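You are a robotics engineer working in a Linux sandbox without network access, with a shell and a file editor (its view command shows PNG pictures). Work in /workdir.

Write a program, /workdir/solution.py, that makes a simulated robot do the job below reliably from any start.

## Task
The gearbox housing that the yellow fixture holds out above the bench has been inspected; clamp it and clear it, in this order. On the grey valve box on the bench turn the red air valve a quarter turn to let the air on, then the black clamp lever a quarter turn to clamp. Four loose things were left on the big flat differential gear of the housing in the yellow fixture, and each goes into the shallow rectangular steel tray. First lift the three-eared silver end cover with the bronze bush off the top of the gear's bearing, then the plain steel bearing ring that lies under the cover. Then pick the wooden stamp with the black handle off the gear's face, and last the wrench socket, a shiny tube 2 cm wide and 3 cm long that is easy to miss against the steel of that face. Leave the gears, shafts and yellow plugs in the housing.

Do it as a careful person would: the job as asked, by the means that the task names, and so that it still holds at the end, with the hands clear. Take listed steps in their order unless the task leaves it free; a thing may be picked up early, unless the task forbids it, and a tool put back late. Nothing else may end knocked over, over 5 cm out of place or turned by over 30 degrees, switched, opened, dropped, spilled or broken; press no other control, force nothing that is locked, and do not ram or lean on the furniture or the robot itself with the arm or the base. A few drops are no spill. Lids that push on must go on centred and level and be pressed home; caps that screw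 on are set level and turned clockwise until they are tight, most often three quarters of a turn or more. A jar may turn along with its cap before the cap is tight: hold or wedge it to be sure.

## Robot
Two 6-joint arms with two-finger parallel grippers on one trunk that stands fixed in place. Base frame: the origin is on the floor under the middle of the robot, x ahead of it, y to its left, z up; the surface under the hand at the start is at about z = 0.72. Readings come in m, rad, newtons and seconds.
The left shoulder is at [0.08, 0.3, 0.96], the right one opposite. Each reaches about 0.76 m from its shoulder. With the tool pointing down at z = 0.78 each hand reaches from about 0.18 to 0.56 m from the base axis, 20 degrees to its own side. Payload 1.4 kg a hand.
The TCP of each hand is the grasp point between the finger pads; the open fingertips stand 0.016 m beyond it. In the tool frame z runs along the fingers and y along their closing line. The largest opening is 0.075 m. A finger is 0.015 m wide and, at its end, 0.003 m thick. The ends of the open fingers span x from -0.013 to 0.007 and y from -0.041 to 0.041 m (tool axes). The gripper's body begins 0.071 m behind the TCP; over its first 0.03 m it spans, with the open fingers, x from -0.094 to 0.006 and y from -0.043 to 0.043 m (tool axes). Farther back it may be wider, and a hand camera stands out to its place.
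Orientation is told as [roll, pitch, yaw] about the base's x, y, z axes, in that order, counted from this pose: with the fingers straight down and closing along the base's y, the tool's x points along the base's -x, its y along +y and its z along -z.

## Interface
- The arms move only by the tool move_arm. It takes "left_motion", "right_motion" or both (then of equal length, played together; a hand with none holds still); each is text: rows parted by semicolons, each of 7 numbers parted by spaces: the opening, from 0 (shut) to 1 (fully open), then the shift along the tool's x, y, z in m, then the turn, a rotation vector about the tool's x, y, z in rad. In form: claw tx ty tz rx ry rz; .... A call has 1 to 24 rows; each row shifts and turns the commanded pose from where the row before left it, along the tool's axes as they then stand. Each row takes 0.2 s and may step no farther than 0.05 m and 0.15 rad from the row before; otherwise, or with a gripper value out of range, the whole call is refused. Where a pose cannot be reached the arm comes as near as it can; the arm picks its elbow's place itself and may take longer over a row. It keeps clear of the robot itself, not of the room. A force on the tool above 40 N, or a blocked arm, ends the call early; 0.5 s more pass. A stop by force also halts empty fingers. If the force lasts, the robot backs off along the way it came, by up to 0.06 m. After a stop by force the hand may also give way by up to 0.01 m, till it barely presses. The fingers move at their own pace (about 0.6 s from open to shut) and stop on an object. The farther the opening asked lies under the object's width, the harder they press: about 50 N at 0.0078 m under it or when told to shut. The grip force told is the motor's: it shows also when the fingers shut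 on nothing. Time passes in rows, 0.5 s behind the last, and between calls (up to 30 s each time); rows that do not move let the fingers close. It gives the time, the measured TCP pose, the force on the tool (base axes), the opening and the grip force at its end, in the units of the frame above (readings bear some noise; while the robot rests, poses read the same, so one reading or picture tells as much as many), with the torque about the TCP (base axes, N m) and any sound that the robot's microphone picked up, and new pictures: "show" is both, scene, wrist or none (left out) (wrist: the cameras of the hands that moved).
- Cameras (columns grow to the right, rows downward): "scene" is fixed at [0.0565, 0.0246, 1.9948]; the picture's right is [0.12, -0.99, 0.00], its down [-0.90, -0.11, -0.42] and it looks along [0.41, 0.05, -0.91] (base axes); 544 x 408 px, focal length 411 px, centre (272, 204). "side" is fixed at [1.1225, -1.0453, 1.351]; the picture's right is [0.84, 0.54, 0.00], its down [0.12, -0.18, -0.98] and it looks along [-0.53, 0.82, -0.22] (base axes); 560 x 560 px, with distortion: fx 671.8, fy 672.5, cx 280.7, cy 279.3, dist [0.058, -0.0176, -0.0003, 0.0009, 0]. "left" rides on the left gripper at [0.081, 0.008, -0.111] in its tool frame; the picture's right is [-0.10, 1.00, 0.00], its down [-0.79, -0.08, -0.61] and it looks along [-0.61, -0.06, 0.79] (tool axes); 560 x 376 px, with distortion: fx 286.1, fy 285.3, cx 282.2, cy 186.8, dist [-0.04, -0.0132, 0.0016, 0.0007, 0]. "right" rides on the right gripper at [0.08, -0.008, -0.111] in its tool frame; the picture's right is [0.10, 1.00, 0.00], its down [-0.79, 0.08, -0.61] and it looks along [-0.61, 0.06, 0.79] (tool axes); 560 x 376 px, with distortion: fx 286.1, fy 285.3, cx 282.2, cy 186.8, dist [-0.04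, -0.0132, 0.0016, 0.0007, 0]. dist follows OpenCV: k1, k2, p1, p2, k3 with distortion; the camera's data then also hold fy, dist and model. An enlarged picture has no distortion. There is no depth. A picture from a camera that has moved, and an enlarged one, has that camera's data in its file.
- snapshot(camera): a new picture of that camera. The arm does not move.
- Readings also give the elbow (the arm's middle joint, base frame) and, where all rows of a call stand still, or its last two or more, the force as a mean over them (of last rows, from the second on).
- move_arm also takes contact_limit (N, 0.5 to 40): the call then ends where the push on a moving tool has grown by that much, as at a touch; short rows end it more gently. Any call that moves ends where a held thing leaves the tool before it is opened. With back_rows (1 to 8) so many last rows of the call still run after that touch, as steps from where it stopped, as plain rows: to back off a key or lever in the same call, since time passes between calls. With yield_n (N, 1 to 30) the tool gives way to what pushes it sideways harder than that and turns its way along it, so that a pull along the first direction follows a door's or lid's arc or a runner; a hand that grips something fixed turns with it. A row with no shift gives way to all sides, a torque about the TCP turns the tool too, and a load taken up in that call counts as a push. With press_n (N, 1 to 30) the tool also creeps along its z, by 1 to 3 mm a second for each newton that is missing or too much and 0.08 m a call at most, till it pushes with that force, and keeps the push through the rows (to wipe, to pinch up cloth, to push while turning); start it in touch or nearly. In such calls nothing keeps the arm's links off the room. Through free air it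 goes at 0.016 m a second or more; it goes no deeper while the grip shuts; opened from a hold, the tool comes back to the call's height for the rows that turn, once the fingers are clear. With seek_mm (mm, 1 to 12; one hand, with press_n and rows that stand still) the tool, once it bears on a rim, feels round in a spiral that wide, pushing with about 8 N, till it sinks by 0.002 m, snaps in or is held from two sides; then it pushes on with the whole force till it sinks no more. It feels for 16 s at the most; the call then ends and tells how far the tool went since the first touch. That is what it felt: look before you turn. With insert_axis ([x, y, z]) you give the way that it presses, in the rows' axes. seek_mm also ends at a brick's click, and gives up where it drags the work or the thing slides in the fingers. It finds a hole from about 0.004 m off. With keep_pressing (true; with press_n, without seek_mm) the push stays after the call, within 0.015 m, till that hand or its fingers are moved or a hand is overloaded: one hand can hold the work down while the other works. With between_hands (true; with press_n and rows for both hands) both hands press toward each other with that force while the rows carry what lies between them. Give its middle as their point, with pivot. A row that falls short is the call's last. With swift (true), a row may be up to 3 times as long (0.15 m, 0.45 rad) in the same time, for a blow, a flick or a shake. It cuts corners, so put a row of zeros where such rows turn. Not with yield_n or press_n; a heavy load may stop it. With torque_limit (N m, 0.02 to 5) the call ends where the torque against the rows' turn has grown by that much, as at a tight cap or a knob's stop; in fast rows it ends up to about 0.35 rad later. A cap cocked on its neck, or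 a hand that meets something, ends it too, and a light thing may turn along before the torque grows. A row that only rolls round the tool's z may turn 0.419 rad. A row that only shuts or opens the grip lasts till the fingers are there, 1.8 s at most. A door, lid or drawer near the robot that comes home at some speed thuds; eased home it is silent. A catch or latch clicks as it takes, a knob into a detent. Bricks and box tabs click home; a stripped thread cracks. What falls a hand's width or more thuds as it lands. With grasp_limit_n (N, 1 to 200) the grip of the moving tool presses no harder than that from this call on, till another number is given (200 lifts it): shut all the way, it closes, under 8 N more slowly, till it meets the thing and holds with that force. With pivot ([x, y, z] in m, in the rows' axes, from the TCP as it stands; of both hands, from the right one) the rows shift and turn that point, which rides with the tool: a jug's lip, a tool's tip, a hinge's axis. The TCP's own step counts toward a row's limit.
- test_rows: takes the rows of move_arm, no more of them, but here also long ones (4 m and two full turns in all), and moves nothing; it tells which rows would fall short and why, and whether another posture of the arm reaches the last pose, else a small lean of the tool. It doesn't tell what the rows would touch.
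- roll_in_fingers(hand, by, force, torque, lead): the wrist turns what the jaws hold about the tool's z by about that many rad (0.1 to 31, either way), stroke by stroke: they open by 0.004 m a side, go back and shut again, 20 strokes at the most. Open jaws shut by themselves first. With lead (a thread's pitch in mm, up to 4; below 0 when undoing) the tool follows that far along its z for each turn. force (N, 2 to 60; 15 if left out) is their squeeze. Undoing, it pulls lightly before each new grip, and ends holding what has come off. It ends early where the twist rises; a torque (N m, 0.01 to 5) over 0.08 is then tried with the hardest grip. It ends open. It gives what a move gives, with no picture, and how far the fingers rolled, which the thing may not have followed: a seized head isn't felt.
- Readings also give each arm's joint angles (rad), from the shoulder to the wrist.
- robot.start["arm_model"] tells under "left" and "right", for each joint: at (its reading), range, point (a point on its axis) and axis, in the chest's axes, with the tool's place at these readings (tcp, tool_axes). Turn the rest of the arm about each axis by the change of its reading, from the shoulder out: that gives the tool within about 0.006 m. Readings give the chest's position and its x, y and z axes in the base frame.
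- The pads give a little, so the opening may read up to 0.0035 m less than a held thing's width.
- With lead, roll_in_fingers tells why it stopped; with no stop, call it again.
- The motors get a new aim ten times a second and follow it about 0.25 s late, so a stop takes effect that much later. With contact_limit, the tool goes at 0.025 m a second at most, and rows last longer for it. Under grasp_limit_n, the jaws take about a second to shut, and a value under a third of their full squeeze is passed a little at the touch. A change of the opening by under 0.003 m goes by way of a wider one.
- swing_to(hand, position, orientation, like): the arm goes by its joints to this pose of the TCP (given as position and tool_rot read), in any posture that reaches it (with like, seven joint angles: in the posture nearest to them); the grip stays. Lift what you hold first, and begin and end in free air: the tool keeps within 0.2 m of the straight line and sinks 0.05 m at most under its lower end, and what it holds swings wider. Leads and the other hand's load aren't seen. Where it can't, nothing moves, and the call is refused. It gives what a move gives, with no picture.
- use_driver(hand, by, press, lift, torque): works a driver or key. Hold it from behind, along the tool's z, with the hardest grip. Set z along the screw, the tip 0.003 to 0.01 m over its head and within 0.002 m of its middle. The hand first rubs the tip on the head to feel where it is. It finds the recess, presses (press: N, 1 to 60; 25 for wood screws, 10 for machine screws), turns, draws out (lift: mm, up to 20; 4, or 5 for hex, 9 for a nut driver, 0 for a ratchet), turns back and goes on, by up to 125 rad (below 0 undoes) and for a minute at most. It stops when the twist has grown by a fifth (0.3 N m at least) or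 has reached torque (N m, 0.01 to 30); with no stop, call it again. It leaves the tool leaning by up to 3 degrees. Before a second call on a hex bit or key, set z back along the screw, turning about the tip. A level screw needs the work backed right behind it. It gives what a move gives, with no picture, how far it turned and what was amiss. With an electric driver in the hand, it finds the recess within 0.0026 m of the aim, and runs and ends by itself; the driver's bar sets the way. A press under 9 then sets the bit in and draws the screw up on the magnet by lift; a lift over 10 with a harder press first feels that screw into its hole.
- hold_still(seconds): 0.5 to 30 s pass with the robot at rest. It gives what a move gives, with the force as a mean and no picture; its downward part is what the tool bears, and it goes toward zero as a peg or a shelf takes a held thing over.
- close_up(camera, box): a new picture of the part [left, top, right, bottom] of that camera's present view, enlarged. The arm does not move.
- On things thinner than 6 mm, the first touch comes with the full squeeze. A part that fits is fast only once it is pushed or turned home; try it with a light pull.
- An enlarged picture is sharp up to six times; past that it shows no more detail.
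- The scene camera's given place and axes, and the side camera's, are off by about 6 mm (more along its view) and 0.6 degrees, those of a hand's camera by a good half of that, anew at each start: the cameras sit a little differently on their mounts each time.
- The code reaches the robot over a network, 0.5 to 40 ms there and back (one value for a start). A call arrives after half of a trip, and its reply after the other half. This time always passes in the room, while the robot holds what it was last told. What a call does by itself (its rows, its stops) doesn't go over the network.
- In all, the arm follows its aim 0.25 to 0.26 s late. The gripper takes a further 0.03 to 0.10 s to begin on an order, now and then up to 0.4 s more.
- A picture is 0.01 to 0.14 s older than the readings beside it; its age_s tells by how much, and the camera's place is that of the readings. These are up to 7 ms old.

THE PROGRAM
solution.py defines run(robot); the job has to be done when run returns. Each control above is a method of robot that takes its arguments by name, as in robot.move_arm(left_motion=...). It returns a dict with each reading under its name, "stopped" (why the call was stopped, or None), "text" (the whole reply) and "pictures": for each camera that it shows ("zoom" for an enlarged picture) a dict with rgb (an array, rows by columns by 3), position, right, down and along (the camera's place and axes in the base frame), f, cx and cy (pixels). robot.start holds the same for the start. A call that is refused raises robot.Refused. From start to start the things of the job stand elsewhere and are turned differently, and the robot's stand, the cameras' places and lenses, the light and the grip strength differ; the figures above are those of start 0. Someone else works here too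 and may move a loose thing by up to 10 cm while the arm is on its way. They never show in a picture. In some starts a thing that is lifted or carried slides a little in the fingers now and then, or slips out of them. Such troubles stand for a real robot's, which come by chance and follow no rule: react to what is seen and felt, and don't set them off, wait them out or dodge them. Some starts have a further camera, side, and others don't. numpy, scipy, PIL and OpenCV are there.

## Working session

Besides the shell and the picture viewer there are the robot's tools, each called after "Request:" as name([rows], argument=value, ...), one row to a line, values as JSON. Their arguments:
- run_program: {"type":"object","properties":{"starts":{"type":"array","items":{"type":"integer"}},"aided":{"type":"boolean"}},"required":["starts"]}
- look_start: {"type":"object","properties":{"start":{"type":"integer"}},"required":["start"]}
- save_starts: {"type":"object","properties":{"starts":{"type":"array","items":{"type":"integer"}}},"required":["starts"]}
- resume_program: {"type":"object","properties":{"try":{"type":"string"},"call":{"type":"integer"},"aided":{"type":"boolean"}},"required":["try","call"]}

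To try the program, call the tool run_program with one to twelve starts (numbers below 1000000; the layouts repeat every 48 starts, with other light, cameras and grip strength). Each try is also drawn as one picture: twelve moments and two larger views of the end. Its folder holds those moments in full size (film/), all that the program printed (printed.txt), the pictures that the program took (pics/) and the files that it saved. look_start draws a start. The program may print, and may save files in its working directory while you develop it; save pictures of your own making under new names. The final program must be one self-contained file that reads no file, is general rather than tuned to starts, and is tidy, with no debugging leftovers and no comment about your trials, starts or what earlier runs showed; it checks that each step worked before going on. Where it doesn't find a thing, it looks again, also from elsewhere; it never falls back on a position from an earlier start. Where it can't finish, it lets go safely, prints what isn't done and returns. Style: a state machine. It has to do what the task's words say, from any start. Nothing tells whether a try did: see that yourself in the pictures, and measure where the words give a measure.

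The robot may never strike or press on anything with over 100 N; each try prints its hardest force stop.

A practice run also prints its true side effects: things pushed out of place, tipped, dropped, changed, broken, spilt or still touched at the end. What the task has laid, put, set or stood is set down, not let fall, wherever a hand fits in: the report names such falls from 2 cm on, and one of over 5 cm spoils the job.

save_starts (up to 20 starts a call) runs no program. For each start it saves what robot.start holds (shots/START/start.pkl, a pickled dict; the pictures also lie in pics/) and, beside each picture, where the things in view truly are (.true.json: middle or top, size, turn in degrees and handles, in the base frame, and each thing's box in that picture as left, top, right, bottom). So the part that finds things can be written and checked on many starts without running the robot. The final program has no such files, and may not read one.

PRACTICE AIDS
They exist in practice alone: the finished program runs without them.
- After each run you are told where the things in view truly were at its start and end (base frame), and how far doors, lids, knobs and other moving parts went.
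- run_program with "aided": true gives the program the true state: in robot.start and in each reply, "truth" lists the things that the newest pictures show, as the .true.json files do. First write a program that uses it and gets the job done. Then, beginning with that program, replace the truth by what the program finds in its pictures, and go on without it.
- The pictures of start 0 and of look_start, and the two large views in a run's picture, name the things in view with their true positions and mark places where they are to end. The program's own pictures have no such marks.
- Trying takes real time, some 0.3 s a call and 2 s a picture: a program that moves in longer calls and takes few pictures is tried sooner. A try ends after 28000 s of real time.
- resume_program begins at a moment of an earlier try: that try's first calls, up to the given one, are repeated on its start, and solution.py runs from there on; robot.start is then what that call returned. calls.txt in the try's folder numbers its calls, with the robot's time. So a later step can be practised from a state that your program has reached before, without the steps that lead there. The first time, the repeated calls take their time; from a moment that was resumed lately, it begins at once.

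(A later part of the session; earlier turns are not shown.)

```bash
cd /workdir; cat src/70_job*
```

```text
# ---------------------------------------------------------------- the job

class Lever(NamedTuple):
    name: str
    sense: int   # 1 if it is turned anticlockwise, -1 if clockwise
    stop: float  # where it points when turned, in degrees from the valve box's x axis


LEVERS = [Lever('red air valve', 1, 0), Lever('black clamp lever', -1, -90)]
MOST_TRIES = 8


class Job:
    """A state machine: each state does one step, checks it, and returns the next state."""

    def __init__(self, robot):
        self.robot = robot
        self.hands = [Hand(robot, 'left'), Hand(robot, 'right')]
        self.cell = Cell(robot, self.hands)
        self.hand = self.ways = self.grip = None
        self.turned = 0
        self.tries = 0  # of the present state, for the present lever or part

    def run(self):
        state, visits = self.survey, collections.Counter()
        while state:
            step = state.__name__, self.turned, self.cell.next_part()
            visits[step] = self.tries = visits[step] + 1
            try:
                state = state() if self.tries <= MOST_TRIES else self.give_up()
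            except (Trouble, self.robot.Refused) as trouble:
                print('Setback: %s.' % trouble)
                state = self.recover
        left = [*LEVERS[self.turned:], *(part for part in self.cell.parts if part.place != 'tray')]
        print('Not done: the %s.' % ', the '.join(step.name for step in left) if left else 'All done.')

    # ---- states: finding the work

    def survey(self):
        cell = self.cell
        for name, find in (('valve box', cell.find_box), ('gear', cell.find_gear), ('tray', cell.find_tray)):
            if not any(map(find, cell.views())):
                raise Trouble('the %s is not in sight' % name)
        self.hand, picker = (min(self.hands, key=lambda hand: np.linalg.norm(hand.chain.shoulder - at))
                             for at in (cell.box.world(BLACK_PIVOT / 2), cell.gear.at))
        self.ways = Ways(cell, picker)
        return self.view_levers

    def look_again(self):
        """Swing the hands aside, outward and inward by turns, for new views."""
        for hand in self.hands:
            heading = hand.outward * (35 if self.tries % 2 else -25)
            hand.travel(Pose(hand.chain.shoulder + level(heading) * 0.23 - UP * 0.05, attitude(heading, 85)))
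        self.cell.overview()
        return self.survey

    def resume(self):
        """Go on with what is left."""
        part = self.cell.next_part()
        if self.turned < len(LEVERS):
            return self.view_levers
        if part is None:
            return self.withdraw
        if self.hand.laden:
            return self.carry
        return self.view_gear if part.place == 'gear' else self.search

    # ---- states: the levers

    def view_levers(self):
        """See how far the lever that is next has been turned."""
        hand, cell, (name, _, stop) = self.hand, self.cell, LEVERS[self.turned]
        hand.site, hand.claw = 'levers', 0.0
        middle = cell.box.world(BLACK_PIVOT / 2)
        heading = hand.heading_to(middle) + 8 * (self.tries // 3) * (-1) ** self.tries
        hand.travel(hand.steepest(middle - level(heading) * 0.08 + UP * 0.115, heading, range(62, 41, -4)), lead=0.0)
        view = hand.register([cell.box])
        home = Thing(cell.levers[self.turned].shape, cell.levers[self.turned].at, cell.box.yaw + stop)
        (handle,), fit = seek(view, [home], 0.0, 95)
        if fit.tint < 0.3:
            raise Trouble('the %s is not in sight' % name)
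        cell.levers[self.turned] = handle
        if abs(wrap(handle.yaw - home.yaw)) < 1 + self.tries:
            self.turned += 1
        return self.turn_lever if self.turned < len(LEVERS) else self.leave_levers

    def turn_lever(self):
        """Push the next lever round to its stop with the shut fingers."""
        hand, handle, (_, sense, stop) = self.hand, self.cell.levers[self.turned], LEVERS[self.turned]
        home = Thing(handle.shape, handle.at, self.cell.box.yaw + stop)
        heading = hand.heading_to(handle.at)
        axes = hand.steepest(handle.at + level(heading) * 0.05 + UP * 0.05, heading, range(66, 45, -4)).axes
        angles = handle.yaw + sense * np.arange(-60, sense * wrap(home.yaw - handle.yaw) + 10, 2)
        arc = np.array([handle.at + level(angle) * 0.046 + UP * 0.009 - axes[:, 2] * 0.013 for angle in angles])
        first = max(np.argmax(hand.clearance(arc, axes, 0.0, [handle]) < 0.010) - 1, 0)
        last = first + np.argmax(hand.clearance(arc[first:], axes, 0.0, [home]) < 0.0) + 3
        hand.stroke([Pose(at, axes) for at in arc[first:last + 1]])
        return self.view_levers

    def leave_levers(self):
        """Hand over to the arm that is nearer to the gear."""
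        hand, self.hand = self.hand, self.ways.hand
        hand.site, hand.claw = None, 1.0
        if hand is not self.hand:
            heading = hand.outward * 50
            hand.travel(Pose(hand.chain.shoulder + level(heading) * 0.3 + UP * 0.02, attitude(heading, 80)))
        return self.view_bench

    # ---- states: taking a part off the gear

    def view_bench(self):
        """Note how the bench looks, so that a part that falls on it will stand out."""
        for _ in self.overviews():
            self.cell.keep_backdrop()
        return self.meet_tray

    def meet_tray(self):
        """Learn the hand's error at the tray while nothing in the fingers blocks its view."""
        self.view_tray(*self.ways.downward())
        return self.resume

    def view_gear(self):
        """Rise before the housing and find the parts that are still on the gear."""
        hand, cell, part = self.hand, self.cell, self.cell.next_part()
        hand.site, hand.claw = 'gear', part.opening / FULL_OPENING
        hand.travel(*self.ways.upward())
        cell.overview()
        above = cell.close_up(cell.gear.at, 0.13)
        bare = (cell.cover, cell.stamp) if part is cell.cover else cell.parts
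        seen = [other for other in bare if other.place == 'gear' and cell.find_on_gear(other, above)]
        view = self.register_gear()
        if part not in seen and not cell.find_on_gear(part, view):
            return self.search
        hand.travel(self.ways.over_gear(part))
        self.register_gear()
        return self.choose_grip

    def choose_grip(self):
        self.grip = self.ways.plan_grip(self.cell.next_part())
        return self.approach

    def approach(self):
        """Come near in stages, with the camera above the housing's rim, and look at each."""
        hand, cell, part = self.hand, self.cell, self.grip.part
        hand.claw = self.grip.opening / FULL_OPENING
        hand.travel(hovering(self.grip.pose, 0.08))
        for back in (0.055, 0.034):
            pose = self.grip.pose.moved(back, back * SLOPE)
            hand.follow([pose.moved(up=max(FACE_Z + 0.004 - pose.point(hand.mount.at)[2], 0))], back / 4)
            _, fit = seek(self.register_gear(), [part.thing], 0.002, 0, [cell.gear, *cell.things_on('gear', part)], 500)
            if part is not cell.socket and fit.edges < 0.17:
                raise Trouble('the %s is not where it was' % part.name)
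            headings = [angles_of(pose.axes)[0] + swing for swing in (-2, 0, 2)]
            self.grip = best(self.ways.grips(part, headings, self.grip.slide)) or self.grip
        return self.close_in

    def close_in(self):
        """Slide the open fingers round the part, a little high, lower them, and shut them."""
        hand, part, goal = self.hand, self.grip.part, self.grip.pose
        ahead, high = level(angles_of(goal.axes)[0]), goal.tipped(1.3)
        hand.creep(high.moved(0.018, 0.005))
        hand.aim(high.moved(0.018, 0.005).at)
        for _ in range(3):
            if (high.at - hand.pose().at) @ ahead > 0.003:
                hand.creep(high)
        hand.aim(goal.at)
        miss, beyond = hand.pose().at - goal.at, (goal.point(FINGERTIP) - part.thing.at) @ ahead
        self.shut(beyond + miss @ ahead > 0.0015 and np.linalg.norm(np.cross(miss, ahead)) < 0.007)
        return self.slide_aside if self.grip.slide else self.lift

    def slide_aside(self):
        """Take the stamp round the gear's face in short steps, for as long as the hand keeps to its way."""
        hand, stamp, centre, start = self.hand, self.cell.stamp, self.cell.gear.at, self.hand.pose()
        for angle in np.linspace(0, self.grip.slide, abs(self.grip.slide) // 8 + 1)[1:]:
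            goal = start.swung(centre, angle)
            hand.creep(goal)
            if np.linalg.norm(hand.pose().at - goal.at) > 0.008:
                break
        hand.aim(goal.at)
        hand.open_to(self.grip.opening)
        hand.creep(hand.pose().moved(0.05, 0.03))
        stamp.thing = stamp.thing.swung(centre, angle)
        return self.view_gear

    def lift(self):
        """The joints give way under the load, so it takes some goes until the part is free.

        A cover or ring that has sunk off its seat is raised that much more, to pass over the stamp."""
        hand, part, start = self.hand, self.grip.part, self.hand.pose()
        hand.laden, part.place = True, 'astray'
        for _ in range(3):
            if hand.pose().at[2] < start.at[2] + 0.012:
                hand.creep(start.moved(0.007, 0.022), lead=0.045)
        if hand.site == 'gear':
            sunk = max(FACE_Z + SEAT - part.thing.footprint()[0][2], 0) * (part in self.cell.parts[:2])
            way = [start.moved(back, up + sunk) for back, up in ((0.007, 0.022), (0.06, 0.05), (0.11, 0.07))]
            hand.travel(*way, self.ways.before_gear(COLUMN[-1]))
        else:
            hand.travel(entry(start))
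        self.check_hold()
        return self.carry if hand.site == 'gear' else self.lay_down

    # ---- states: into the tray

    def carry(self):
        """Find the tray anew."""
        self.hand.anchor()
        if not any(map(self.cell.find_tray, self.overviews())):
            raise Trouble('the tray is not in sight')
        return self.lay_down

    def lay_down(self):
        """Go straight over the part's place if the tray will be in view from there, and else by way of a wider view."""
        hand, tray, way = self.hand, self.cell.tray, self.ways.downward()
        hand.site = 'tray'
        place, laid = self.ways.plan_place(self.grip, tray)
        above = place.moved(up=0.08)
        if self.tries > 1 or hand.share_in_view(above, tray.hull()) < 0.3:
            self.view_tray(*way)
            way = []
        hand.travel(*way, above)
        self.check_hold()
        if hand.share_in_view(hand.pose(), tray.hull()) > 0.2:
            self.register_tray()
        try:
            self.set_down(place)
        except Trouble:
            self.grip.part.missed.append(angles_of(place.axes)[0])
            raise
        self.grip.part.thing = laid
        return self.check_laid

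    def check_laid(self):
        cell, part = self.cell, self.grip.part
        (part.thing,), fit = seek(self.view_tray(), [part.thing], 0.03, 30, cell.things_on('tray'), 6000)
        if fit.edges > 0.2 and cell.in_tray(part.thing):
            part.place = 'tray'
        return self.resume

    def withdraw(self):
        self.hand.site, self.hand.claw = None, 1.0
        self.hand.travel(*self.ways.downward())

    # ---- states: after a setback

    def recover(self):
        if self.hand is None:
            return self.look_again
        self.back_out()
        return self.resume

    def search(self):
        """Look for a part that is not where it was; failing that, have another look at the gear."""
        cell, part = self.cell, self.cell.next_part()
        found = len(part.searches) < 5 and cell.find_fallen(part, self.likely_spots(part))
        part.searches.append(found)
        if found:
            return self.view_astray if part.place == 'astray' else self.resume
        if part.searches.count(False) > 1:
            return self.give_up
        part.place, part.thing = 'gear', part.stood
        return self.view_gear

    def view_astray(self):
        """Look at a fallen part from near, and decide how to pinch it unless it has landed in the tray."""
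        hand, part = self.hand, self.cell.next_part()
        hand.claw, high = 1.0, part.thing.at[2] > HIGH_UP
        if high:
            hand.site = 'gear'
            hand.travel(*self.ways.upward())
            self.register_gear()
        else:
            self.view_tray(*self.ways.downward())
        try:
            if high:
                hand.travel(self.ways.over_gear(part))
            else:
                hand.travel(*self.ways.downward(), self.ways.over_bench(part.thing))
                spot = np.r_[part.thing.footprint()[0][:2], BENCH_Z]
                part.thing = self.cell.recognise(hand.look(), part, spot, 0.025)[0] or part.thing
            self.track(part, *((0.01, 8, 0.015, 0.25) if high else (0.02, 8, 0.006, 0.33)))
            if not high and self.cell.in_tray(part.thing):
                part.place = 'tray'
                return self.resume
            self.grip = self.ways.plan_pinch(part)
        except Trouble:
            part.ruled_out.append(part.thing)
            raise
        return self.pinch

    def pinch(self):
        """Come at a fallen part along the fingers, mending the aim from the hand's pictures, and shut them."""
        hand, part, goal = self.hand, self.grip.part, self.grip.pose
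        hand.claw = self.grip.opening / FULL_OPENING
        hand.travel(entry(goal))
        for back in (0.07, 0.04):
            hand.follow([goal.backed(back)], back / 4)
            goal = Pose(goal.at + self.track(part, back / 6, 0, back / 15, 0.25), goal.axes)
        self.grip = self.grip._replace(pose=goal)
        for pose in (goal.backed(0.025), goal.backed(0.008), goal):
            hand.creep(pose)
            hand.aim(pose.at)
            if np.linalg.norm(hand.pose().at - pose.at) > 0.012:
                break
        self.shut(np.linalg.norm(hand.pose().at - goal.at) < 0.009)
        return self.lift

    def give_up(self):
        """Back out, and set what the hand holds down on the bench before the housing."""
        with contextlib.suppress(Trouble, self.robot.Refused):
            if self.hand:
                self.back_out()
            if self.hand and self.hand.laden:
                way = self.ways.downward()
                self.hand.travel(*way)
                self.set_down(self.ways.plan_place(self.grip, Thing(TRAY, np.r_[way[-1].at[:2], BENCH_Z]))[0])

    # ---- what the states share

    def overviews(self):
        """New overviews, with the raised arm swung farther out of the way for each."""
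        for pose in self.ways.lookouts():
            way = [*self.ways.upward()[:-1], pose]
            if np.linalg.norm(pose.at - self.hand.pose().at) > 0.06:
                self.hand.travel(*way)
            yield self.cell.overview()

    def likely_spots(self, part):
        """Where a part may have got to, each with a reach. A lying socket is too like the gear to be told on it."""
        cell = self.cell
        for view in self.overviews():
            cell.find_tray(view)
            yield from ((spot, 0.03) for spot in islice(cell.changes(part), 4))
        if part.thing and part.thing.at[2] < HIGH_UP:
            yield np.r_[part.thing.footprint()[0][:2], BENCH_Z], 0.04
        if part is not cell.socket:
            yield cell.gear.at, 0.09

    def register_gear(self):
        cell = self.cell
        small = cell.things_on('gear', cell.cover, cell.ring, cell.stamp)
        return self.hand.register([cell.gear, *cell.things_on('gear', cell.socket)], small)

    def register_tray(self):
        view = self.hand.register([self.cell.tray, self.cell.box, *self.cell.levers])
        if seek(view, [self.cell.tray], 0.002, samples=500)[1].edges < 0.17:
            del self.hand.beliefs['tray']
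            raise Trouble('the tray is not where it was')
        return view

    def view_tray(self, *way):
        self.hand.site = 'tray'
        self.hand.travel(*way, self.ways.over_bench(self.cell.tray))
        return self.register_tray()

    def track(self, part, reach, swing, rise, least):
        """Find a fallen part again in the hand's picture. Gives how far it is from where it was thought to be."""
        before, others = part.thing.at, [self.cell.gear, *self.cell.things_on('gear')]
        (part.thing,), fit = seek(self.hand.look(), [part.thing], reach, swing, others, 20000, rise=rise)
        if fit.edges < least:
            raise Trouble('the %s is not where it was' % part.name)
        return part.thing.at - before

    def holding(self):
        """Whether the jaws are as wide as the grip should have them, or hold anything at all in the air."""
        width, (least, most) = self.hand.width(), self.grip.widths
        aloft = np.linalg.norm(self.hand.pose().at - self.grip.pose.at) > 0.02
        return least < width < most or aloft and width > EMPTY

    def check_hold(self):
        if not self.holding():
            raise Trouble('the %s has left the fingers' % self.grip.part.name)

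    def shut(self, arrived):
        if arrived:
            self.hand.open_to(0.0)
        if not (arrived and self.holding()):
            self.grip.part.missed.append(angles_of(self.grip.pose.axes)[0])
            raise Trouble('the fingers did not get the %s' % self.grip.part.name)

    def set_down(self, place):
        """Lower the held part until its edge is down, let it swing flat in a light grip, and let go."""
        hand, grip = self.hand, self.grip
        tilt = angles_of(place.axes)[1] - angles_of(grip.pose.axes)[1]
        edge = grip.part.thing.footprint()[1] * abs(math.sin(math.radians(tilt)))
        for height in (0.06, edge + 0.028, edge):
            hand.creep(place.moved(up=height))
        with contextlib.suppress(Trouble):
            hand.creep(place.moved(up=-0.006), lead=0.0, grasp_limit_n=6)
        hand.laden = False
        hand.open_to(grip.opening)
        off, clear = way_from(place)
        hand.creep(off, lead=0.0)
        hand.travel(clear)

    def back_out(self):
        """Let go of anything but a lifted part, and draw the hand into free air."""
        hand = self.hand
        if hand.laden:
            hand.open_to(0.0)
            hand.laden = self.holding()
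        if not hand.laden and hand.claw == 0 and hand.width() > EMPTY:
            hand.open_to(hand.width() + 0.02)
        pose = hand.pose()
        if pose.at[2] > HIGH_UP and np.linalg.norm((pose.at - self.cell.gear.at)[:2]) < 0.15:
            hand.creep(pose.moved(0.02, 0.012), pose.moved(0.08, 0.045), lead=0.0)
        elif pose.at[2] < BENCH_Z + 0.13:
            hand.creep(pose.backed(0.03).moved(up=0.05), lead=0.0)
        elif not self.ways.off_housing(pose):
            hand.creep(pose.moved(0.04), lead=0.0)


def run(robot):
    Job(robot).run()
```

```bash
cd /workdir; cat src/40_arm.py src/60_ways.py
```

```text
# ---------------------------------------------------------------- the arms

MOST_ROWS = 24  # of one call


class Trouble(Exception):
    """A step did not work out."""


class Chain:
    """The joints of one arm, to tell beforehand which poses it reaches."""

    def __init__(self, start, side):
        model = start['arm_model'][side]
        chest, origin = np.array(start['chest axes'], float).T, np.array(start['chest position'], float)
        self.free = [k for k, (low, high) in enumerate(model['range']) if high > low]
        self.at = np.array(model['at'])[self.free]
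        self.low, self.high = np.array(model['range'])[self.free].T + [[0.04], [-0.04]]
        self.high[3] = min(self.high[3], 1.25)  # bent farther, the gripper can meet the wrist
        self.points = np.array(model['point'])[self.free] @ chest.T + origin
        self.axes = np.array(model['axis'])[self.free] @ chest.T
        self.tool = Pose(chest @ model['tcp'] + origin, squared(chest @ np.array(model['tool_axes']).T))
        self.shoulder = self.points[1]

    def forward(self, angles):
        """The tool's pose and its Jacobian."""
        turn, shift, points, axes = np.eye(3), np.zeros(3), [], []
        for point, axis, change in zip(self.points, self.axes, angles - self.at):
            points.append(turn @ point + shift)
            axes.append(turn @ axis)
            joint = rot(axis * change)
            turn, shift = turn @ joint, turn @ (point - joint @ point) + shift
        tool = Pose(turn @ self.tool.at + shift, turn @ self.tool.axes)
        return tool, np.vstack([np.cross(axes, tool.at - np.array(points)).T, np.transpose(axes)])

    def solve(self, pose, bend, slack=0.0):
        """The nearest joint readings with the elbow's at `bend` or more, and whether they give the pose."""
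        angles, low, scale = self.at, np.r_[self.low[:2], bend, self.low[3:]], np.repeat([1, 0.2], 3)
        for _ in range(25):
            tool, jacobian = self.forward(angles + slack)
            miss = np.r_[pose.at - tool.at, cv2.Rodrigues(pose.axes @ tool.axes.T)[0].ravel()] * scale
            if np.linalg.norm(miss) < 5e-4:
                return angles, True
            jacobian *= scale[:, None]
            step = jacobian.T @ np.linalg.solve(jacobian @ jacobian.T + 1e-5 * np.eye(6), miss)
            angles = np.clip(angles + step / max(1, np.abs(step).max() / 0.4), low, self.high)
        return angles, False


class Belief:
    """A Kalman filter for how a hand truly stands at one site.

    It holds how far each joint is off its reading, and how far the site is off where the scene camera puts it."""
    SPREAD = np.r_[np.radians([0.8, 0.8, 1.0, 4.0, 1.5, 1.2]), 0.007, 0.007, 0.005]
    DRIFT = np.r_[np.radians([0.07, 0.07, 0.1, 0.3, 0.25, 0.25]), 0.0005, 0.0005, 0.0005]

    def __init__(self):
        self.error, self.doubt, self.angles = np.zeros(9), np.diag(self.SPREAD ** 2), None

    def drift(self, angles):
        if self.angles is not None:
            self.doubt += np.diag(self.DRIFT ** 2) * (1 + 6 * np.linalg.norm(angles - self.angles))
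        self.angles = angles

    def learn(self, jacobian, move, information):
        expected = jacobian @ self.doubt @ jacobian.T
        gain = self.doubt @ jacobian.T @ np.linalg.inv(expected)
        self.error += gain @ move
        self.doubt -= gain @ (expected - np.linalg.inv(np.linalg.inv(expected) + information)) @ gain.T


class Hand:
    """One arm. Its poses are true ones: the readings plus an error that the hand's camera measures."""

    def __init__(self, robot, side):
        self.robot, self.side, self.reply = robot, side, robot.start
        self.outward = 1 if side == 'left' else -1
        self.chain = Chain(robot.start, side)
        self.command = self.reading()
        self.claw, self.laden, self.adrift = 1.0, False, False
        self.site, self.beliefs = None, collections.defaultdict(Belief)
        self.camera = View(robot.start['pictures'][side])
        self.mount = self.find_mount(self.camera)

    def find_mount(self, view):
        """Where the camera sits on the hand, from its picture of the open fingers."""
        view = view.placed(self.reading().inward(Pose(view.eye, view.axes)))
        fit = Fit(Sketch(view, [Thing(OPEN_FINGERS, np.zeros(3))]), view.eye, 0.013 * np.eye(6), 3000)
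        return fit.undone(Pose(view.eye, view.axes)) if fit.edges > 0.35 else Pose(view.eye, view.axes)

    def reading(self):
        turn = Rotation.from_euler('xyz', self.reply[self.side + '_tool_rot']).as_matrix()
        return Pose(np.array(self.reply[self.side + '_position'], float), turn @ TOOL_DOWN)

    def angles(self):
        return np.array(self.reply[self.side + '_joint angles'])[self.chain.free]

    def error_at(self, angles):
        """The tool's true pose at some joint readings, in the axes of the pose that is read there."""
        error = self.beliefs[self.site].error
        true = self.chain.forward(angles + error[:6])[0]
        return self.chain.forward(angles)[0].inward(Pose(true.at + error[6:], true.axes))

    def pose(self):
        return self.reading().outward(self.error_at(self.angles()))

    def solve(self, pose):
        error = self.beliefs[self.site].error
        return self.chain.solve(Pose(pose.at - error[6:], pose.axes), 0.49, error[:6])

    def as_read(self, pose):
        return pose.outward(self.error_at(self.solve(pose)[0]).inward(Pose(np.zeros(3), np.eye(3))))

    def width(self):
        return self.reply[self.side + '_grip_width']

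    def lag(self):
        return np.linalg.norm(self.command.at - self.reading().at)

    def reaches(self, *poses):
        return all(self.solve(pose)[1] for pose in poses)

    def within_reach(self, command):
        """A commanded pose, with the fingers as much flatter as keeps the elbow from straightening."""
        poses = [Pose(command.at, command.axes @ rot([0, -tilt, 0])) for tilt in np.arange(0, 0.35, 0.01)]
        return next((pose for pose in poses if self.chain.solve(pose, 0.44)[1]), command)

    def heading_to(self, point):
        return bearing(point - self.chain.shoulder)

    def steepest(self, at, heading, dips):
        """The pose at a point with the first of the dips that the arm can take."""
        poses = [Pose(at, attitude(heading, dip)) for dip in dips]
        return next((pose for pose in poses if self.reaches(pose)), poses[-1])

    def send(self, rows, **options):
        """Play rows. Gives how many of them ran, since a row that is out of reach ends the call."""
        text = '; '.join(' '.join('%.5f' % value for value in (self.claw, *row)) for row in rows)
        self.reply = self.robot.move_arm(**{self.side + '_motion': text}, **options)
        stopped, short = self.reply['stopped'], re.search(r'out of reach.*?row (\d+)', self.reply['text'])
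        for row in rows:
            self.command = self.command.outward(Pose(row[:3], rot(row[3:])))
        sagging = self.laden and self.lag() < 0.06
        if stopped or short:
            self.command, self.adrift = self.reading(), True
        if stopped and not (sagging and 'blocked' in stopped):
            raise Trouble('the %s arm %s' % (self.side, stopped))
        return int(short[1]) if short else len(rows)

    def anchor(self):
        """Command the present pose outright, if a call that ended early has left the commanded one in doubt."""
        if self.adrift:
            self.command, self.adrift = self.reading(), False
            at, turn, angles = (self.reply[self.side + key] for key in ('_position', '_tool_rot', '_joint angles'))
            with contextlib.suppress(self.robot.Refused):
                self.reply = self.robot.swing_to(hand=self.side, position=at, orientation=turn, like=angles)

    def steps(self, goals, pace):
        """Poses on straight lines from the commanded one through the goals, gently at both ends of each call."""
        knots = [self.command, *goals]
        turns = [rotvec(a.axes.T @ b.axes) for a, b in zip(knots, goals)]
        run = np.cumsum([0] + [max(np.linalg.norm(b.at - a.at), np.linalg.norm(turn) / 3, 1e-6)
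                               for a, b, turn in zip(knots, goals, turns)])
        count = math.ceil(run[-1] / pace * MOST_ROWS / (MOST_ROWS - 1)) + 1
        strides = np.where(np.arange(1, count + 1) % MOST_ROWS < 2, 1, 2)
        strides[-1] = 1
        places = np.interp(np.cumsum(strides) / strides.sum() * run[-1], run, np.arange(len(knots)))
        return [Pose(knots[k].at + (place - k) * (knots[k + 1].at - knots[k].at),
                     knots[k].axes @ rot((place - k) * turns[k]))
                for place, k in zip(places, np.minimum(places.astype(int), len(turns) - 1))]

    def follow(self, goals, pace, lead=0.03, **options):
        """Go through the goals, leading the command by what the soft joints now trail it, up to lead (m)."""
        if not self.laden:
            self.anchor()
        reading = self.reading()
        lag = np.r_[self.command.at - reading.at, rotvec(self.command.axes @ reading.axes.T)]
        lag *= min(1.0, lead / (np.linalg.norm(lag[:3]) + 1e-9))
        poses = self.steps([self.within_reach(Pose(goal.at + lag[:3], rot(lag[3:]) @ goal.axes))
                            for goal in map(self.as_read, goals)], pace)
        for _ in range(8):
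            rows = [before.inward(pose) for before, pose in zip([self.command, *poses], poses[:MOST_ROWS])]
            poses = poses[self.send([np.r_[row.at, rotvec(row.axes)] for row in rows], **options):]
            if not poses:
                return
            poses = self.steps(poses[1:] or poses, pace)
        raise Trouble('the way is beyond the reach of the %s arm' % self.side)

    def travel(self, *goals, **options):
        self.follow(goals, 0.02 if self.laden else 0.035, **options)

    def creep(self, *goals, **options):
        self.follow(goals, 0.008, **options)

    def aim(self, point):
        """Bring the TCP in line with a point by the wrist alone, whose joints stick the least."""
        for _ in range(4):
            angles = self.chain.solve(self.command, 0.3)[0]
            tool, jacobian = self.chain.forward(angles)
            turn = np.linalg.lstsq(jacobian[:3, 3:5], point - self.pose().at, rcond=None)[0]
            size = np.linalg.norm(jacobian[:3, 3:5] @ turn)
            if size < 0.002:
                return
            angles = angles + np.r_[0, 0, 0, turn * min(1.0, 0.008 / size), 0]
            row = tool.inward(self.chain.forward(angles)[0])
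            self.send([np.r_[row.at, rotvec(row.axes)], np.zeros(6)])

    def stroke(self, way):
        """Come down to a way and push along it until its end, a firm stop, or a lever that snaps free; then rise."""
        places = np.array([pose.at for pose in way])
        self.travel(way[0].moved(up=0.065))
        self.creep(way[0].moved(up=0.04))
        self.creep(way[0])
        for _ in range(30):
            gaps = np.linalg.norm((places - self.pose().at)[:, :2], axis=1)
            left = len(way) - 1 - gaps.argmin()
            if left == 0 or gaps.min() > 0.010 or self.lag() > (0.028 if left < 12 else 0.088):
                break
            self.creep(way[min(gaps.argmin() + 6, len(way) - 1)], lead=0.09)
        self.creep(self.pose(), lead=0.0)
        self.travel(self.pose().moved(up=0.06), lead=0.0)

    def open_to(self, width):
        self.claw = min(width / FULL_OPENING, 1.0)
        self.send(np.zeros((3, 6)), grasp_limit_n=200)

    def share_in_view(self, pose, points):
        return self.camera.placed(pose.outward(self.mount)).shows(points, 20).mean()

    def look(self):
        self.reply = self.robot.hold_still(seconds=0.5)
        return self.blinded(View(self.robot.snapshot(camera=self.side)['pictures'][self.side]))

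    def blinded(self, view):
        """The hand's view in its true place, less what the fingers and the gripper's body hide."""
        fingers = self.outline(self.width())[0][:8 * len(FINGER_SECTIONS)]
        view.blind = [view.placed(self.mount).pixels(points)
                      for points in (fingers[fingers[:, 1] > 0], fingers[fingers[:, 1] < 0], GRIPPER_BODY)]
        return view.placed(self.pose().outward(self.mount))

    def register(self, things, others=()):
        """Look at known things, which others may hide, and learn the hand's error from them. Gives the view."""
        view, belief = self.look(), self.beliefs[self.site]
        first = belief.angles is None
        belief.drift(self.angles())
        jacobian = np.c_[self.chain.forward(self.angles())[1], np.eye(6, 3)]
        spread = 2.5 * np.linalg.cholesky(jacobian @ belief.doubt @ jacobian.T)
        start = self.pose()

        def search(*rough):
            pose = start
            for share, samples, border, most in (rough, (0.3, 1000, 4, 600)):
                sketch = Sketch(view.placed(pose.outward(self.mount)), things, others, border, most)
                fit = Fit(sketch, pose.at, share * spread, samples, 0.02 * share)
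                pose = fit.undone(pose)
            return pose, fit

        found, fit = likeliest([search(share, 30000, -50, 200) for share in (0.8, 1, 1.3)] if first
                               else [search(1, 4000, -5, 200)])
        if fit.edges < (0.24 if first else 0.2):
            del self.beliefs[self.site]
            raise Trouble('the %s hand does not recognise what is before it' % self.side)
        move = np.r_[found.at - start.at, rotvec(found.axes @ start.axes.T)]
        belief.learn(jacobian, move, fit.sketch.information(found.at))
        return view.placed(self.pose().outward(self.mount))

    def bulk(self):
        """Balls (centre, radius) that hold the whole arm."""
        tool = self.pose()
        joints = [self.chain.shoulder, self.reply[self.side + '_elbow'], tool.point(WRIST), tool.backed(0.04).at]
        balls = [(centre, 0.085) for a, b in zip(joints, joints[1:]) for centre in np.linspace(a, b, 8)]
        return [*balls, (tool.point(self.mount.at), 0.05)]

    def outline(self, opening):
        """Balls (centres in the tool's axes, radii) that stand for the fingers, the body and the camera."""
        balls = [(x, side * (opening * 500 + y), z, 1.5)
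                 for z, upper, thick in FINGER_SECTIONS for side in (1, -1)
                 for x, y in ((5, 1.5), (5, thick - 1.5), (upper / 2, thick - 1.5), (upper + 1.5, 1.5))]
        balls += [(x, y, z, 6) for x in (0, -45, -88) for y in (-50, -25, 0, 25, 50) for z in (-72, -100)]
        balls += [(-40, 0, z, 40) for z in (-140, -180, -220)]
        balls += [(x, 9 * self.outward, z, radius)
                  for x, z, radius in ((20, -121, 8), (38, -121, 8), (56, -121, 8), (88, -121, 10), (82, -115, 13))]
        balls += [(x, y * self.outward, z, 2) for x, z in ((100, -123), (89, -109), (86, -134)) for y in (1, 9, 17)]
        balls = np.array(balls) / 1000.0
        return balls[:, :3], balls[:, 3]

    def clearance(self, at, axes, opening, obstacles):
        """The least gap between the hand and the obstacles, for one tool position or many."""
        centres, radii = self.outline(opening)
        points = np.asarray(at)[..., None, :] + centres @ axes.T
        return np.min([(thing.distance(points) - radii).min(-1) for thing in obstacles], axis=0)


# ---------------------------------------------------------------- ways for the hand that clears the gear

SLOPE = 0.4  # of the way down to a part on the gear
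HOLDS = ((0.011, 0.0), (0.008, 0.0015), (0.005, 0.003))  # of the fingertips: past the middle of a part, and raised
COLUMN = (0.99, 1.1, 1.27)  # heights of the stops in the free column of air between the robot and the housing


class Grip(NamedTuple):
    part: Part
    pose: Pose
    opening: float
    widths: tuple
    merit: float
    slide: float = 0  # degrees round the gear's axis, for a part that is to be slid and not lifted


def best(grips):
    return max(grips, key=lambda grip: grip.merit, default=None)


def tips_at(point, heading, dip, beyond):
    """The pose with the fingertips at the height of a point, and so far beyond it."""
    axes = attitude(heading, dip)
    return Pose(point + level(heading) * beyond - axes @ FINGERTIP, axes)


def way_to(pose):
    """Places of the TCP as it comes down to a grip on the gear."""
    return np.array([pose.moved(back, back * SLOPE).at for back in (0, 0.012, 0.024, 0.04, 0.06)])


def way_from(pose):
    """Poses that draw the open fingers off a part that they have set down."""
    return pose.backed(0.02).moved(up=0.032), pose.moved(0.02, 0.08)


def hovering(pose, back):
    """Drawn back from a grip, at a height where the fingers pass over everything on the gear."""
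    return pose.moved(back, FACE_Z + 0.1 - pose.point(FINGERTIP)[2])


def entry(pose):
    """Where the way to a pinch begins."""
    return pose.backed(0.08).moved(up=0.05)


def shunned(part, heading):
    return sum(0.005 * math.exp(-((heading - missed) / 12) ** 2) for missed in part.missed)


class Ways:
    """Chooses poses that the arm reaches and that keep the hand clear of things."""

    def __init__(self, cell, hand):
        self.cell, self.hand = cell, hand
        self.corners = np.sign(level(hand.heading_to(cell.tray.at)) @ cell.tray.axes)[:2]

    def off_housing(self, *poses):
        return self.cell.fixed(BULGES).distance(np.array([pose.point(KNUCKLE) for pose in poses])).min() > 0.065

    def feasible(self, *poses):
        return self.off_housing(*poses) and self.hand.reaches(*poses)

    def before_gear(self, z):
        """A stop in the column. A laden hand keeps its dip as well as it can, so that the part stays level."""
        hand, heading = self.hand, self.hand.heading_to(self.cell.gear.at)
        at = self.cell.gear.at - level(heading) * np.interp(z, [1.15, 1.27], [0.26, 0.23])
        dip = np.interp(z, [0.93, 1.27], [60, 30])
        if hand.laden:
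            dip = np.clip(angles_of(hand.pose().axes)[1], np.interp(z, COLUMN[:2], [26, 10]), 60)
        return hand.steepest(np.r_[at[:2], z], heading, dip + np.array([0, -4, 6, -8, 12, *range(-12, -70, -4)]))

    def upward(self):
        return [self.before_gear(z) for z in COLUMN if z > min(self.hand.pose().at[2] - 0.03, COLUMN[1])]

    def downward(self):
        return [self.before_gear(z) for z in COLUMN[::-1] if z < max(self.hand.pose().at[2] + 0.08, COLUMN[1])]

    def lookouts(self):
        """Raised poses in which the arm hides different parts of the bench."""
        top, hand = self.before_gear(COLUMN[-1]), self.hand
        poses = [top.swung(hand.chain.shoulder, -hand.outward * swing) for swing in (30, 55)]
        return [top] + [pose for pose in poses if abs(angles_of(pose.axes)[0]) < 80 and hand.reaches(pose)]

    def over_gear(self, part):
        hand, at = self.hand, part.thing.at
        poses = [hovering(tips_at(at, hand.heading_to(at), dip, 0.0), 0.09) for dip in (20, 16, 12, 8, 4)]
        return next((pose for pose in poses if hand.reaches(pose.moved(back=-0.02))), poses[-1])

    def over_bench(self, thing):
        """A pose that shows the hand's camera much of a thing on the bench, and keeps a held part well over it."""
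        hand, foot, hull, poses = self.hand, thing.footprint()[0], thing.hull(), []
        present = angles_of(hand.pose().axes)[1]
        for back, swing, dip in product((0.1, 0.06, 0.02, -0.04, -0.08), range(-60, 61, 20), range(46, 89, 6)):
            heading = hand.heading_to(foot) + swing
            pose = Pose(foot - level(heading) * back + UP * 0.16, attitude(heading, dip))
            cost = 0.015 * abs(dip - present) + 4 * abs(back) if hand.laden else 0.004 * abs(dip - 70)
            poses.append((hand.share_in_view(pose, hull) - cost - 0.003 * abs(swing), pose))
        for _, pose in sorted(poses, key=lambda pair: -pair[0]):
            if hand.clearance(*pose, FULL_OPENING, [TRUNK, self.cell.fixed(BULGES)]) > 0.025 and self.feasible(pose):
                return pose
        raise Trouble('the %s hand cannot get over that part of the bench' % hand.side)

    def grips(self, part, headings=None, slide=0, ignored=None):
        """Ways to hold a part that stands on the gear, and to slide it some degrees round the gear's axis.

        Their merit is in the room round the fingers and the camera, a deep hold, and a bent elbow."""
        hand, cell, point = self.hand, self.cell, part.thing.at + UP * part.tips
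        straight = hand.heading_to(point)
        loose, housing = [cell.fixed(GEAR), *cell.things_on('gear', part, ignored)], [cell.fixed(BULGES)]
        for heading, (beyond, above) in product(headings or straight + np.arange(-54, 55, 3), HOLDS):
            for dip in (*range(1, 6), *range(6, 31, 2)):
                pose = tips_at(point + UP * above, heading, dip, beyond)
                ends = [pose.swung(cell.gear.at, angle) for angle in {0, slide}]
                solved = [hand.solve(end) for end in ends]
                if not all(reached for _, reached in solved):
                    break
                room, gap = (min(hand.clearance(way_to(end), end.axes, part.opening, things).min() for end in ends)
                             for things in (loose, housing))
                if room > 0.0 and gap > -0.008:
                    stretch = max(0.7 - min(angles[2] for angles, _ in solved), 0)
                    merit = (min(room, 0.006) + min(3 * gap - 0.004, gap, 0.006) + beyond + 2e-4 * min(dip, 20)
                             - 0.12 * stretch ** 2 - 5e-5 * abs(heading - straight) - shunned(part, heading))
                    yield Grip(part, pose, part.opening, part.widths, merit, slide)

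    def plan_slide(self, part, least):
        """A grip that slides the stamp to where it leaves a part a grip of more than some merit, or None."""
        hand, stamp, centre = self.hand, self.cell.stamp, self.cell.gear.at
        free, merits = sorted(self.grips(part, ignored=stamp), key=lambda grip: -grip.merit)[:250], {}
        obstacles = [self.cell.fixed(HOUSING), *self.cell.things_on('gear', stamp, part)]
        for sense in (1, -1):
            for angle in sense * np.arange(8, 81, 8):
                slid = stamp.thing.swung(centre, angle)
                if min(thing.distance(slid.hull() + UP * 0.01).min() for thing in obstacles) < 0.006:
                    break
                rooms = [hand.clearance(way_to(grip.pose), grip.pose.axes, grip.opening, [slid]).min() for grip in free]
                merits[angle] = max([-1.0] + [grip.merit + min(room - 0.012, 0) for grip, room in zip(free, rooms)])
        for angle in sorted(merits, key=lambda angle: 1e-4 * abs(angle) - merits[angle]):
            grip = merits[angle] > least and best(self.grips(stamp, slide=angle))
            if grip and grip.merit > 0.018:
                return grip
        return None

    def plan_grip(self, part):
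        """The best grip for a part on the gear; or one that slides the stamp aside, if that makes much more room."""
        grip, stamp = best(self.grips(part)), self.cell.stamp
        if part is self.cell.ring and stamp.thing and not (grip and grip.merit > 0.016):
            grip = self.plan_slide(part, grip.merit + 0.002 if grip else 0.0) or grip
        if not grip:
            raise Trouble('there is no room to take the %s' % part.name)
        return grip

    def pinch_poses(self, thing, pinch, dips):
        """Poses with the pads at a pinch and the fingers clear of what the thing lies on, and what each costs."""
        hand, lifts = self.hand, np.arange(0, 0.0085, 0.001)
        straight, ground = hand.heading_to(thing.at), Thing([Solid((-50, 1), 60)], thing.footprint()[0])
        for twist, dip in product(range(0, 360, pinch.every), dips):
            point = thing.world((level(twist) * pinch.radius + UP * pinch.z) / 1000)
            across = thing.axes @ spin(twist) @ pinch.closing
            across *= math.copysign(1, across @ level(straight + 90))
            heading, roll = bearing(across) - 90, math.degrees(math.atan2(across[2], np.linalg.norm(across[:2])))
            axes = attitude(heading, dip, roll)
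            places = point - axes @ PAD + UP * lifts[:, None]
            free = np.minimum(hand.clearance(places, axes, pinch.width / 1000 + 0.003, [thing, ground]),
                              hand.clearance(places, axes, pinch.opening(), [ground])) > -0.001
            if abs(roll) < 50 and free.any():
                cost = 1e-4 * abs(roll) + 4e-5 * abs(wrap(heading - straight))
                cost += 0.3 * lifts[free.argmax()] + 3e-5 * abs(dip - np.mean(dips))
                yield Pose(places[free.argmax()], axes), cost

    def plan_pinch(self, part):
        """The way to take up a fallen part, as it lies, that leaves the most room round the hand."""
        hand, cell, grips = self.hand, self.cell, []
        if part.thing.at[2] > HIGH_UP:
            dips, margin, near = range(0, 41, 5), -0.006, [cell.fixed(GEAR), *cell.things_on('gear')]
        else:
            dips, margin = range(48, 91, 6), 0.01
            near = [cell.fixed(BLUE_TRAY), Thing(TRAY_WALLS, cell.tray.at, cell.tray.yaw), cell.box, *cell.levers,
                    *cell.things_on('tray')]
        for rank, pinch in enumerate(part.pinches):
            width, opening = pinch.width / 1000, pinch.opening()
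            for pose, cost in self.pinch_poses(part.thing, pinch, dips):
                if self.feasible(pose, entry(pose)):
                    way = np.array([pose.backed(back).at for back in (0.005, 0.015, 0.04, 0.08)] + [entry(pose).at])
                    room = min(hand.clearance(way, pose.axes, opening, [part.thing, *near]).min(),
                               hand.clearance(way, pose.axes, opening, [TRUNK, cell.fixed(BULGES)]).min() - margin)
                    if room > 0.001:
                        merit = min(room, 0.008) - cost - 0.002 * rank - shunned(part, angles_of(pose.axes)[0])
                        grips.append(Grip(part, pose, opening, (max(width - 0.008, EMPTY), width + 0.008), merit))
        if not grips:
            raise Trouble('there is no room to take up the %s' % part.name)
        return best(grips)

    def spots_for(self, part, tray, bounds):
        """The best spots for a part in a tray, and their merits: towards its corner, with room left for the rest."""
        spots = np.array([(x, y, 4) for x in range(-60, 61, 6) for y in range(-80, 81, 8)]) / 1000
        bias, spots = 0.06 * spots[:, :2] @ (self.corners * part.corner), tray.world(spots)
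        room = np.min([thing.distance(spots + UP * 0.005) for thing in bounds], axis=0)
        room[TRUNK.distance(spots + UP * 0.12) < 0.065] = -1
        apart, size = np.linalg.norm(spots[:, None] - spots, axis=2), part.thing.footprint()[1]
        free, least = np.minimum(room, apart - size), np.minimum(room - size, 0.008)
        for other in (thing.footprint()[1] for thing in self.cell.things_on('gear')):
            then = np.argmax(np.minimum(free - other, 0.008) + 0.06 * apart, axis=1)
            least = np.minimum(least, free[np.arange(len(spots)), then] - other)
            free = np.minimum(free, apart[then] - other)
        merits = np.minimum(room - size, 0.01) + 2 * least + bias
        top = np.argsort(-merits)[:40]
        return spots[top], merits[top]

    def plan_place(self, grip, tray):
        """A pose that sets a held part down in a tray, and the part as it will then lie."""
        hand, cell, part = self.hand, self.cell, grip.part
        foot, (held, steep, roll) = part.thing.footprint()[0], angles_of(grip.pose.axes)
        tips = grip.pose.point(FINGERTIP) - foot - level(held) * part.runs_on * (part.thing is part.stood)
        tips[2] = max(tips[2] - 0.001, 0.002)
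        laid = cell.things_on('tray')
        bounds = [Thing(TRAY_WALLS, tray.at, tray.yaw), *(thing.plinth(12) for thing in laid)]
        (spots, merits), plans = self.spots_for(part, tray, bounds), []
        for swing, dip in product(range(-90, 91, 15), range(28, 89, 4)):
            heading = hand.heading_to(tray.at) + swing
            axes = attitude(heading, dip, roll)
            places = spots + spin(heading - held) @ tips - axes @ FINGERTIP
            gaps = np.minimum(hand.clearance(places, axes, grip.opening, [*bounds, *laid, cell.box, *cell.levers]),
                              hand.clearance([places, places + UP * 0.08], axes, grip.opening, [TRUNK]).min(0) - 0.008)
            most = min(places[0, 2] + (axes @ hand.mount.at)[2] - 0.018 - BENCH_Z, 0.008)
            tilt = abs(dip - steep)
            cost = max(2e-4 * tilt, 2e-3 * (tilt - 36)) + 5e-5 * abs(swing) + 3 * shunned(part, heading)
            scores = merits + np.minimum(gaps, most) - cost
            plans += [(score, Pose(at, axes), heading, spot) for score, at, spot in zip(scores, places, spots)]
        for _, pose, heading, spot in sorted(plans, key=lambda plan: -plan[0])[:2000]:
            if self.feasible(*way_from(pose), pose.moved(up=0.08), pose):
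                return pose, part.thing.swung(foot, heading - held).shifted(spot - foot)
        raise Trouble('the tray is out of reach')
```

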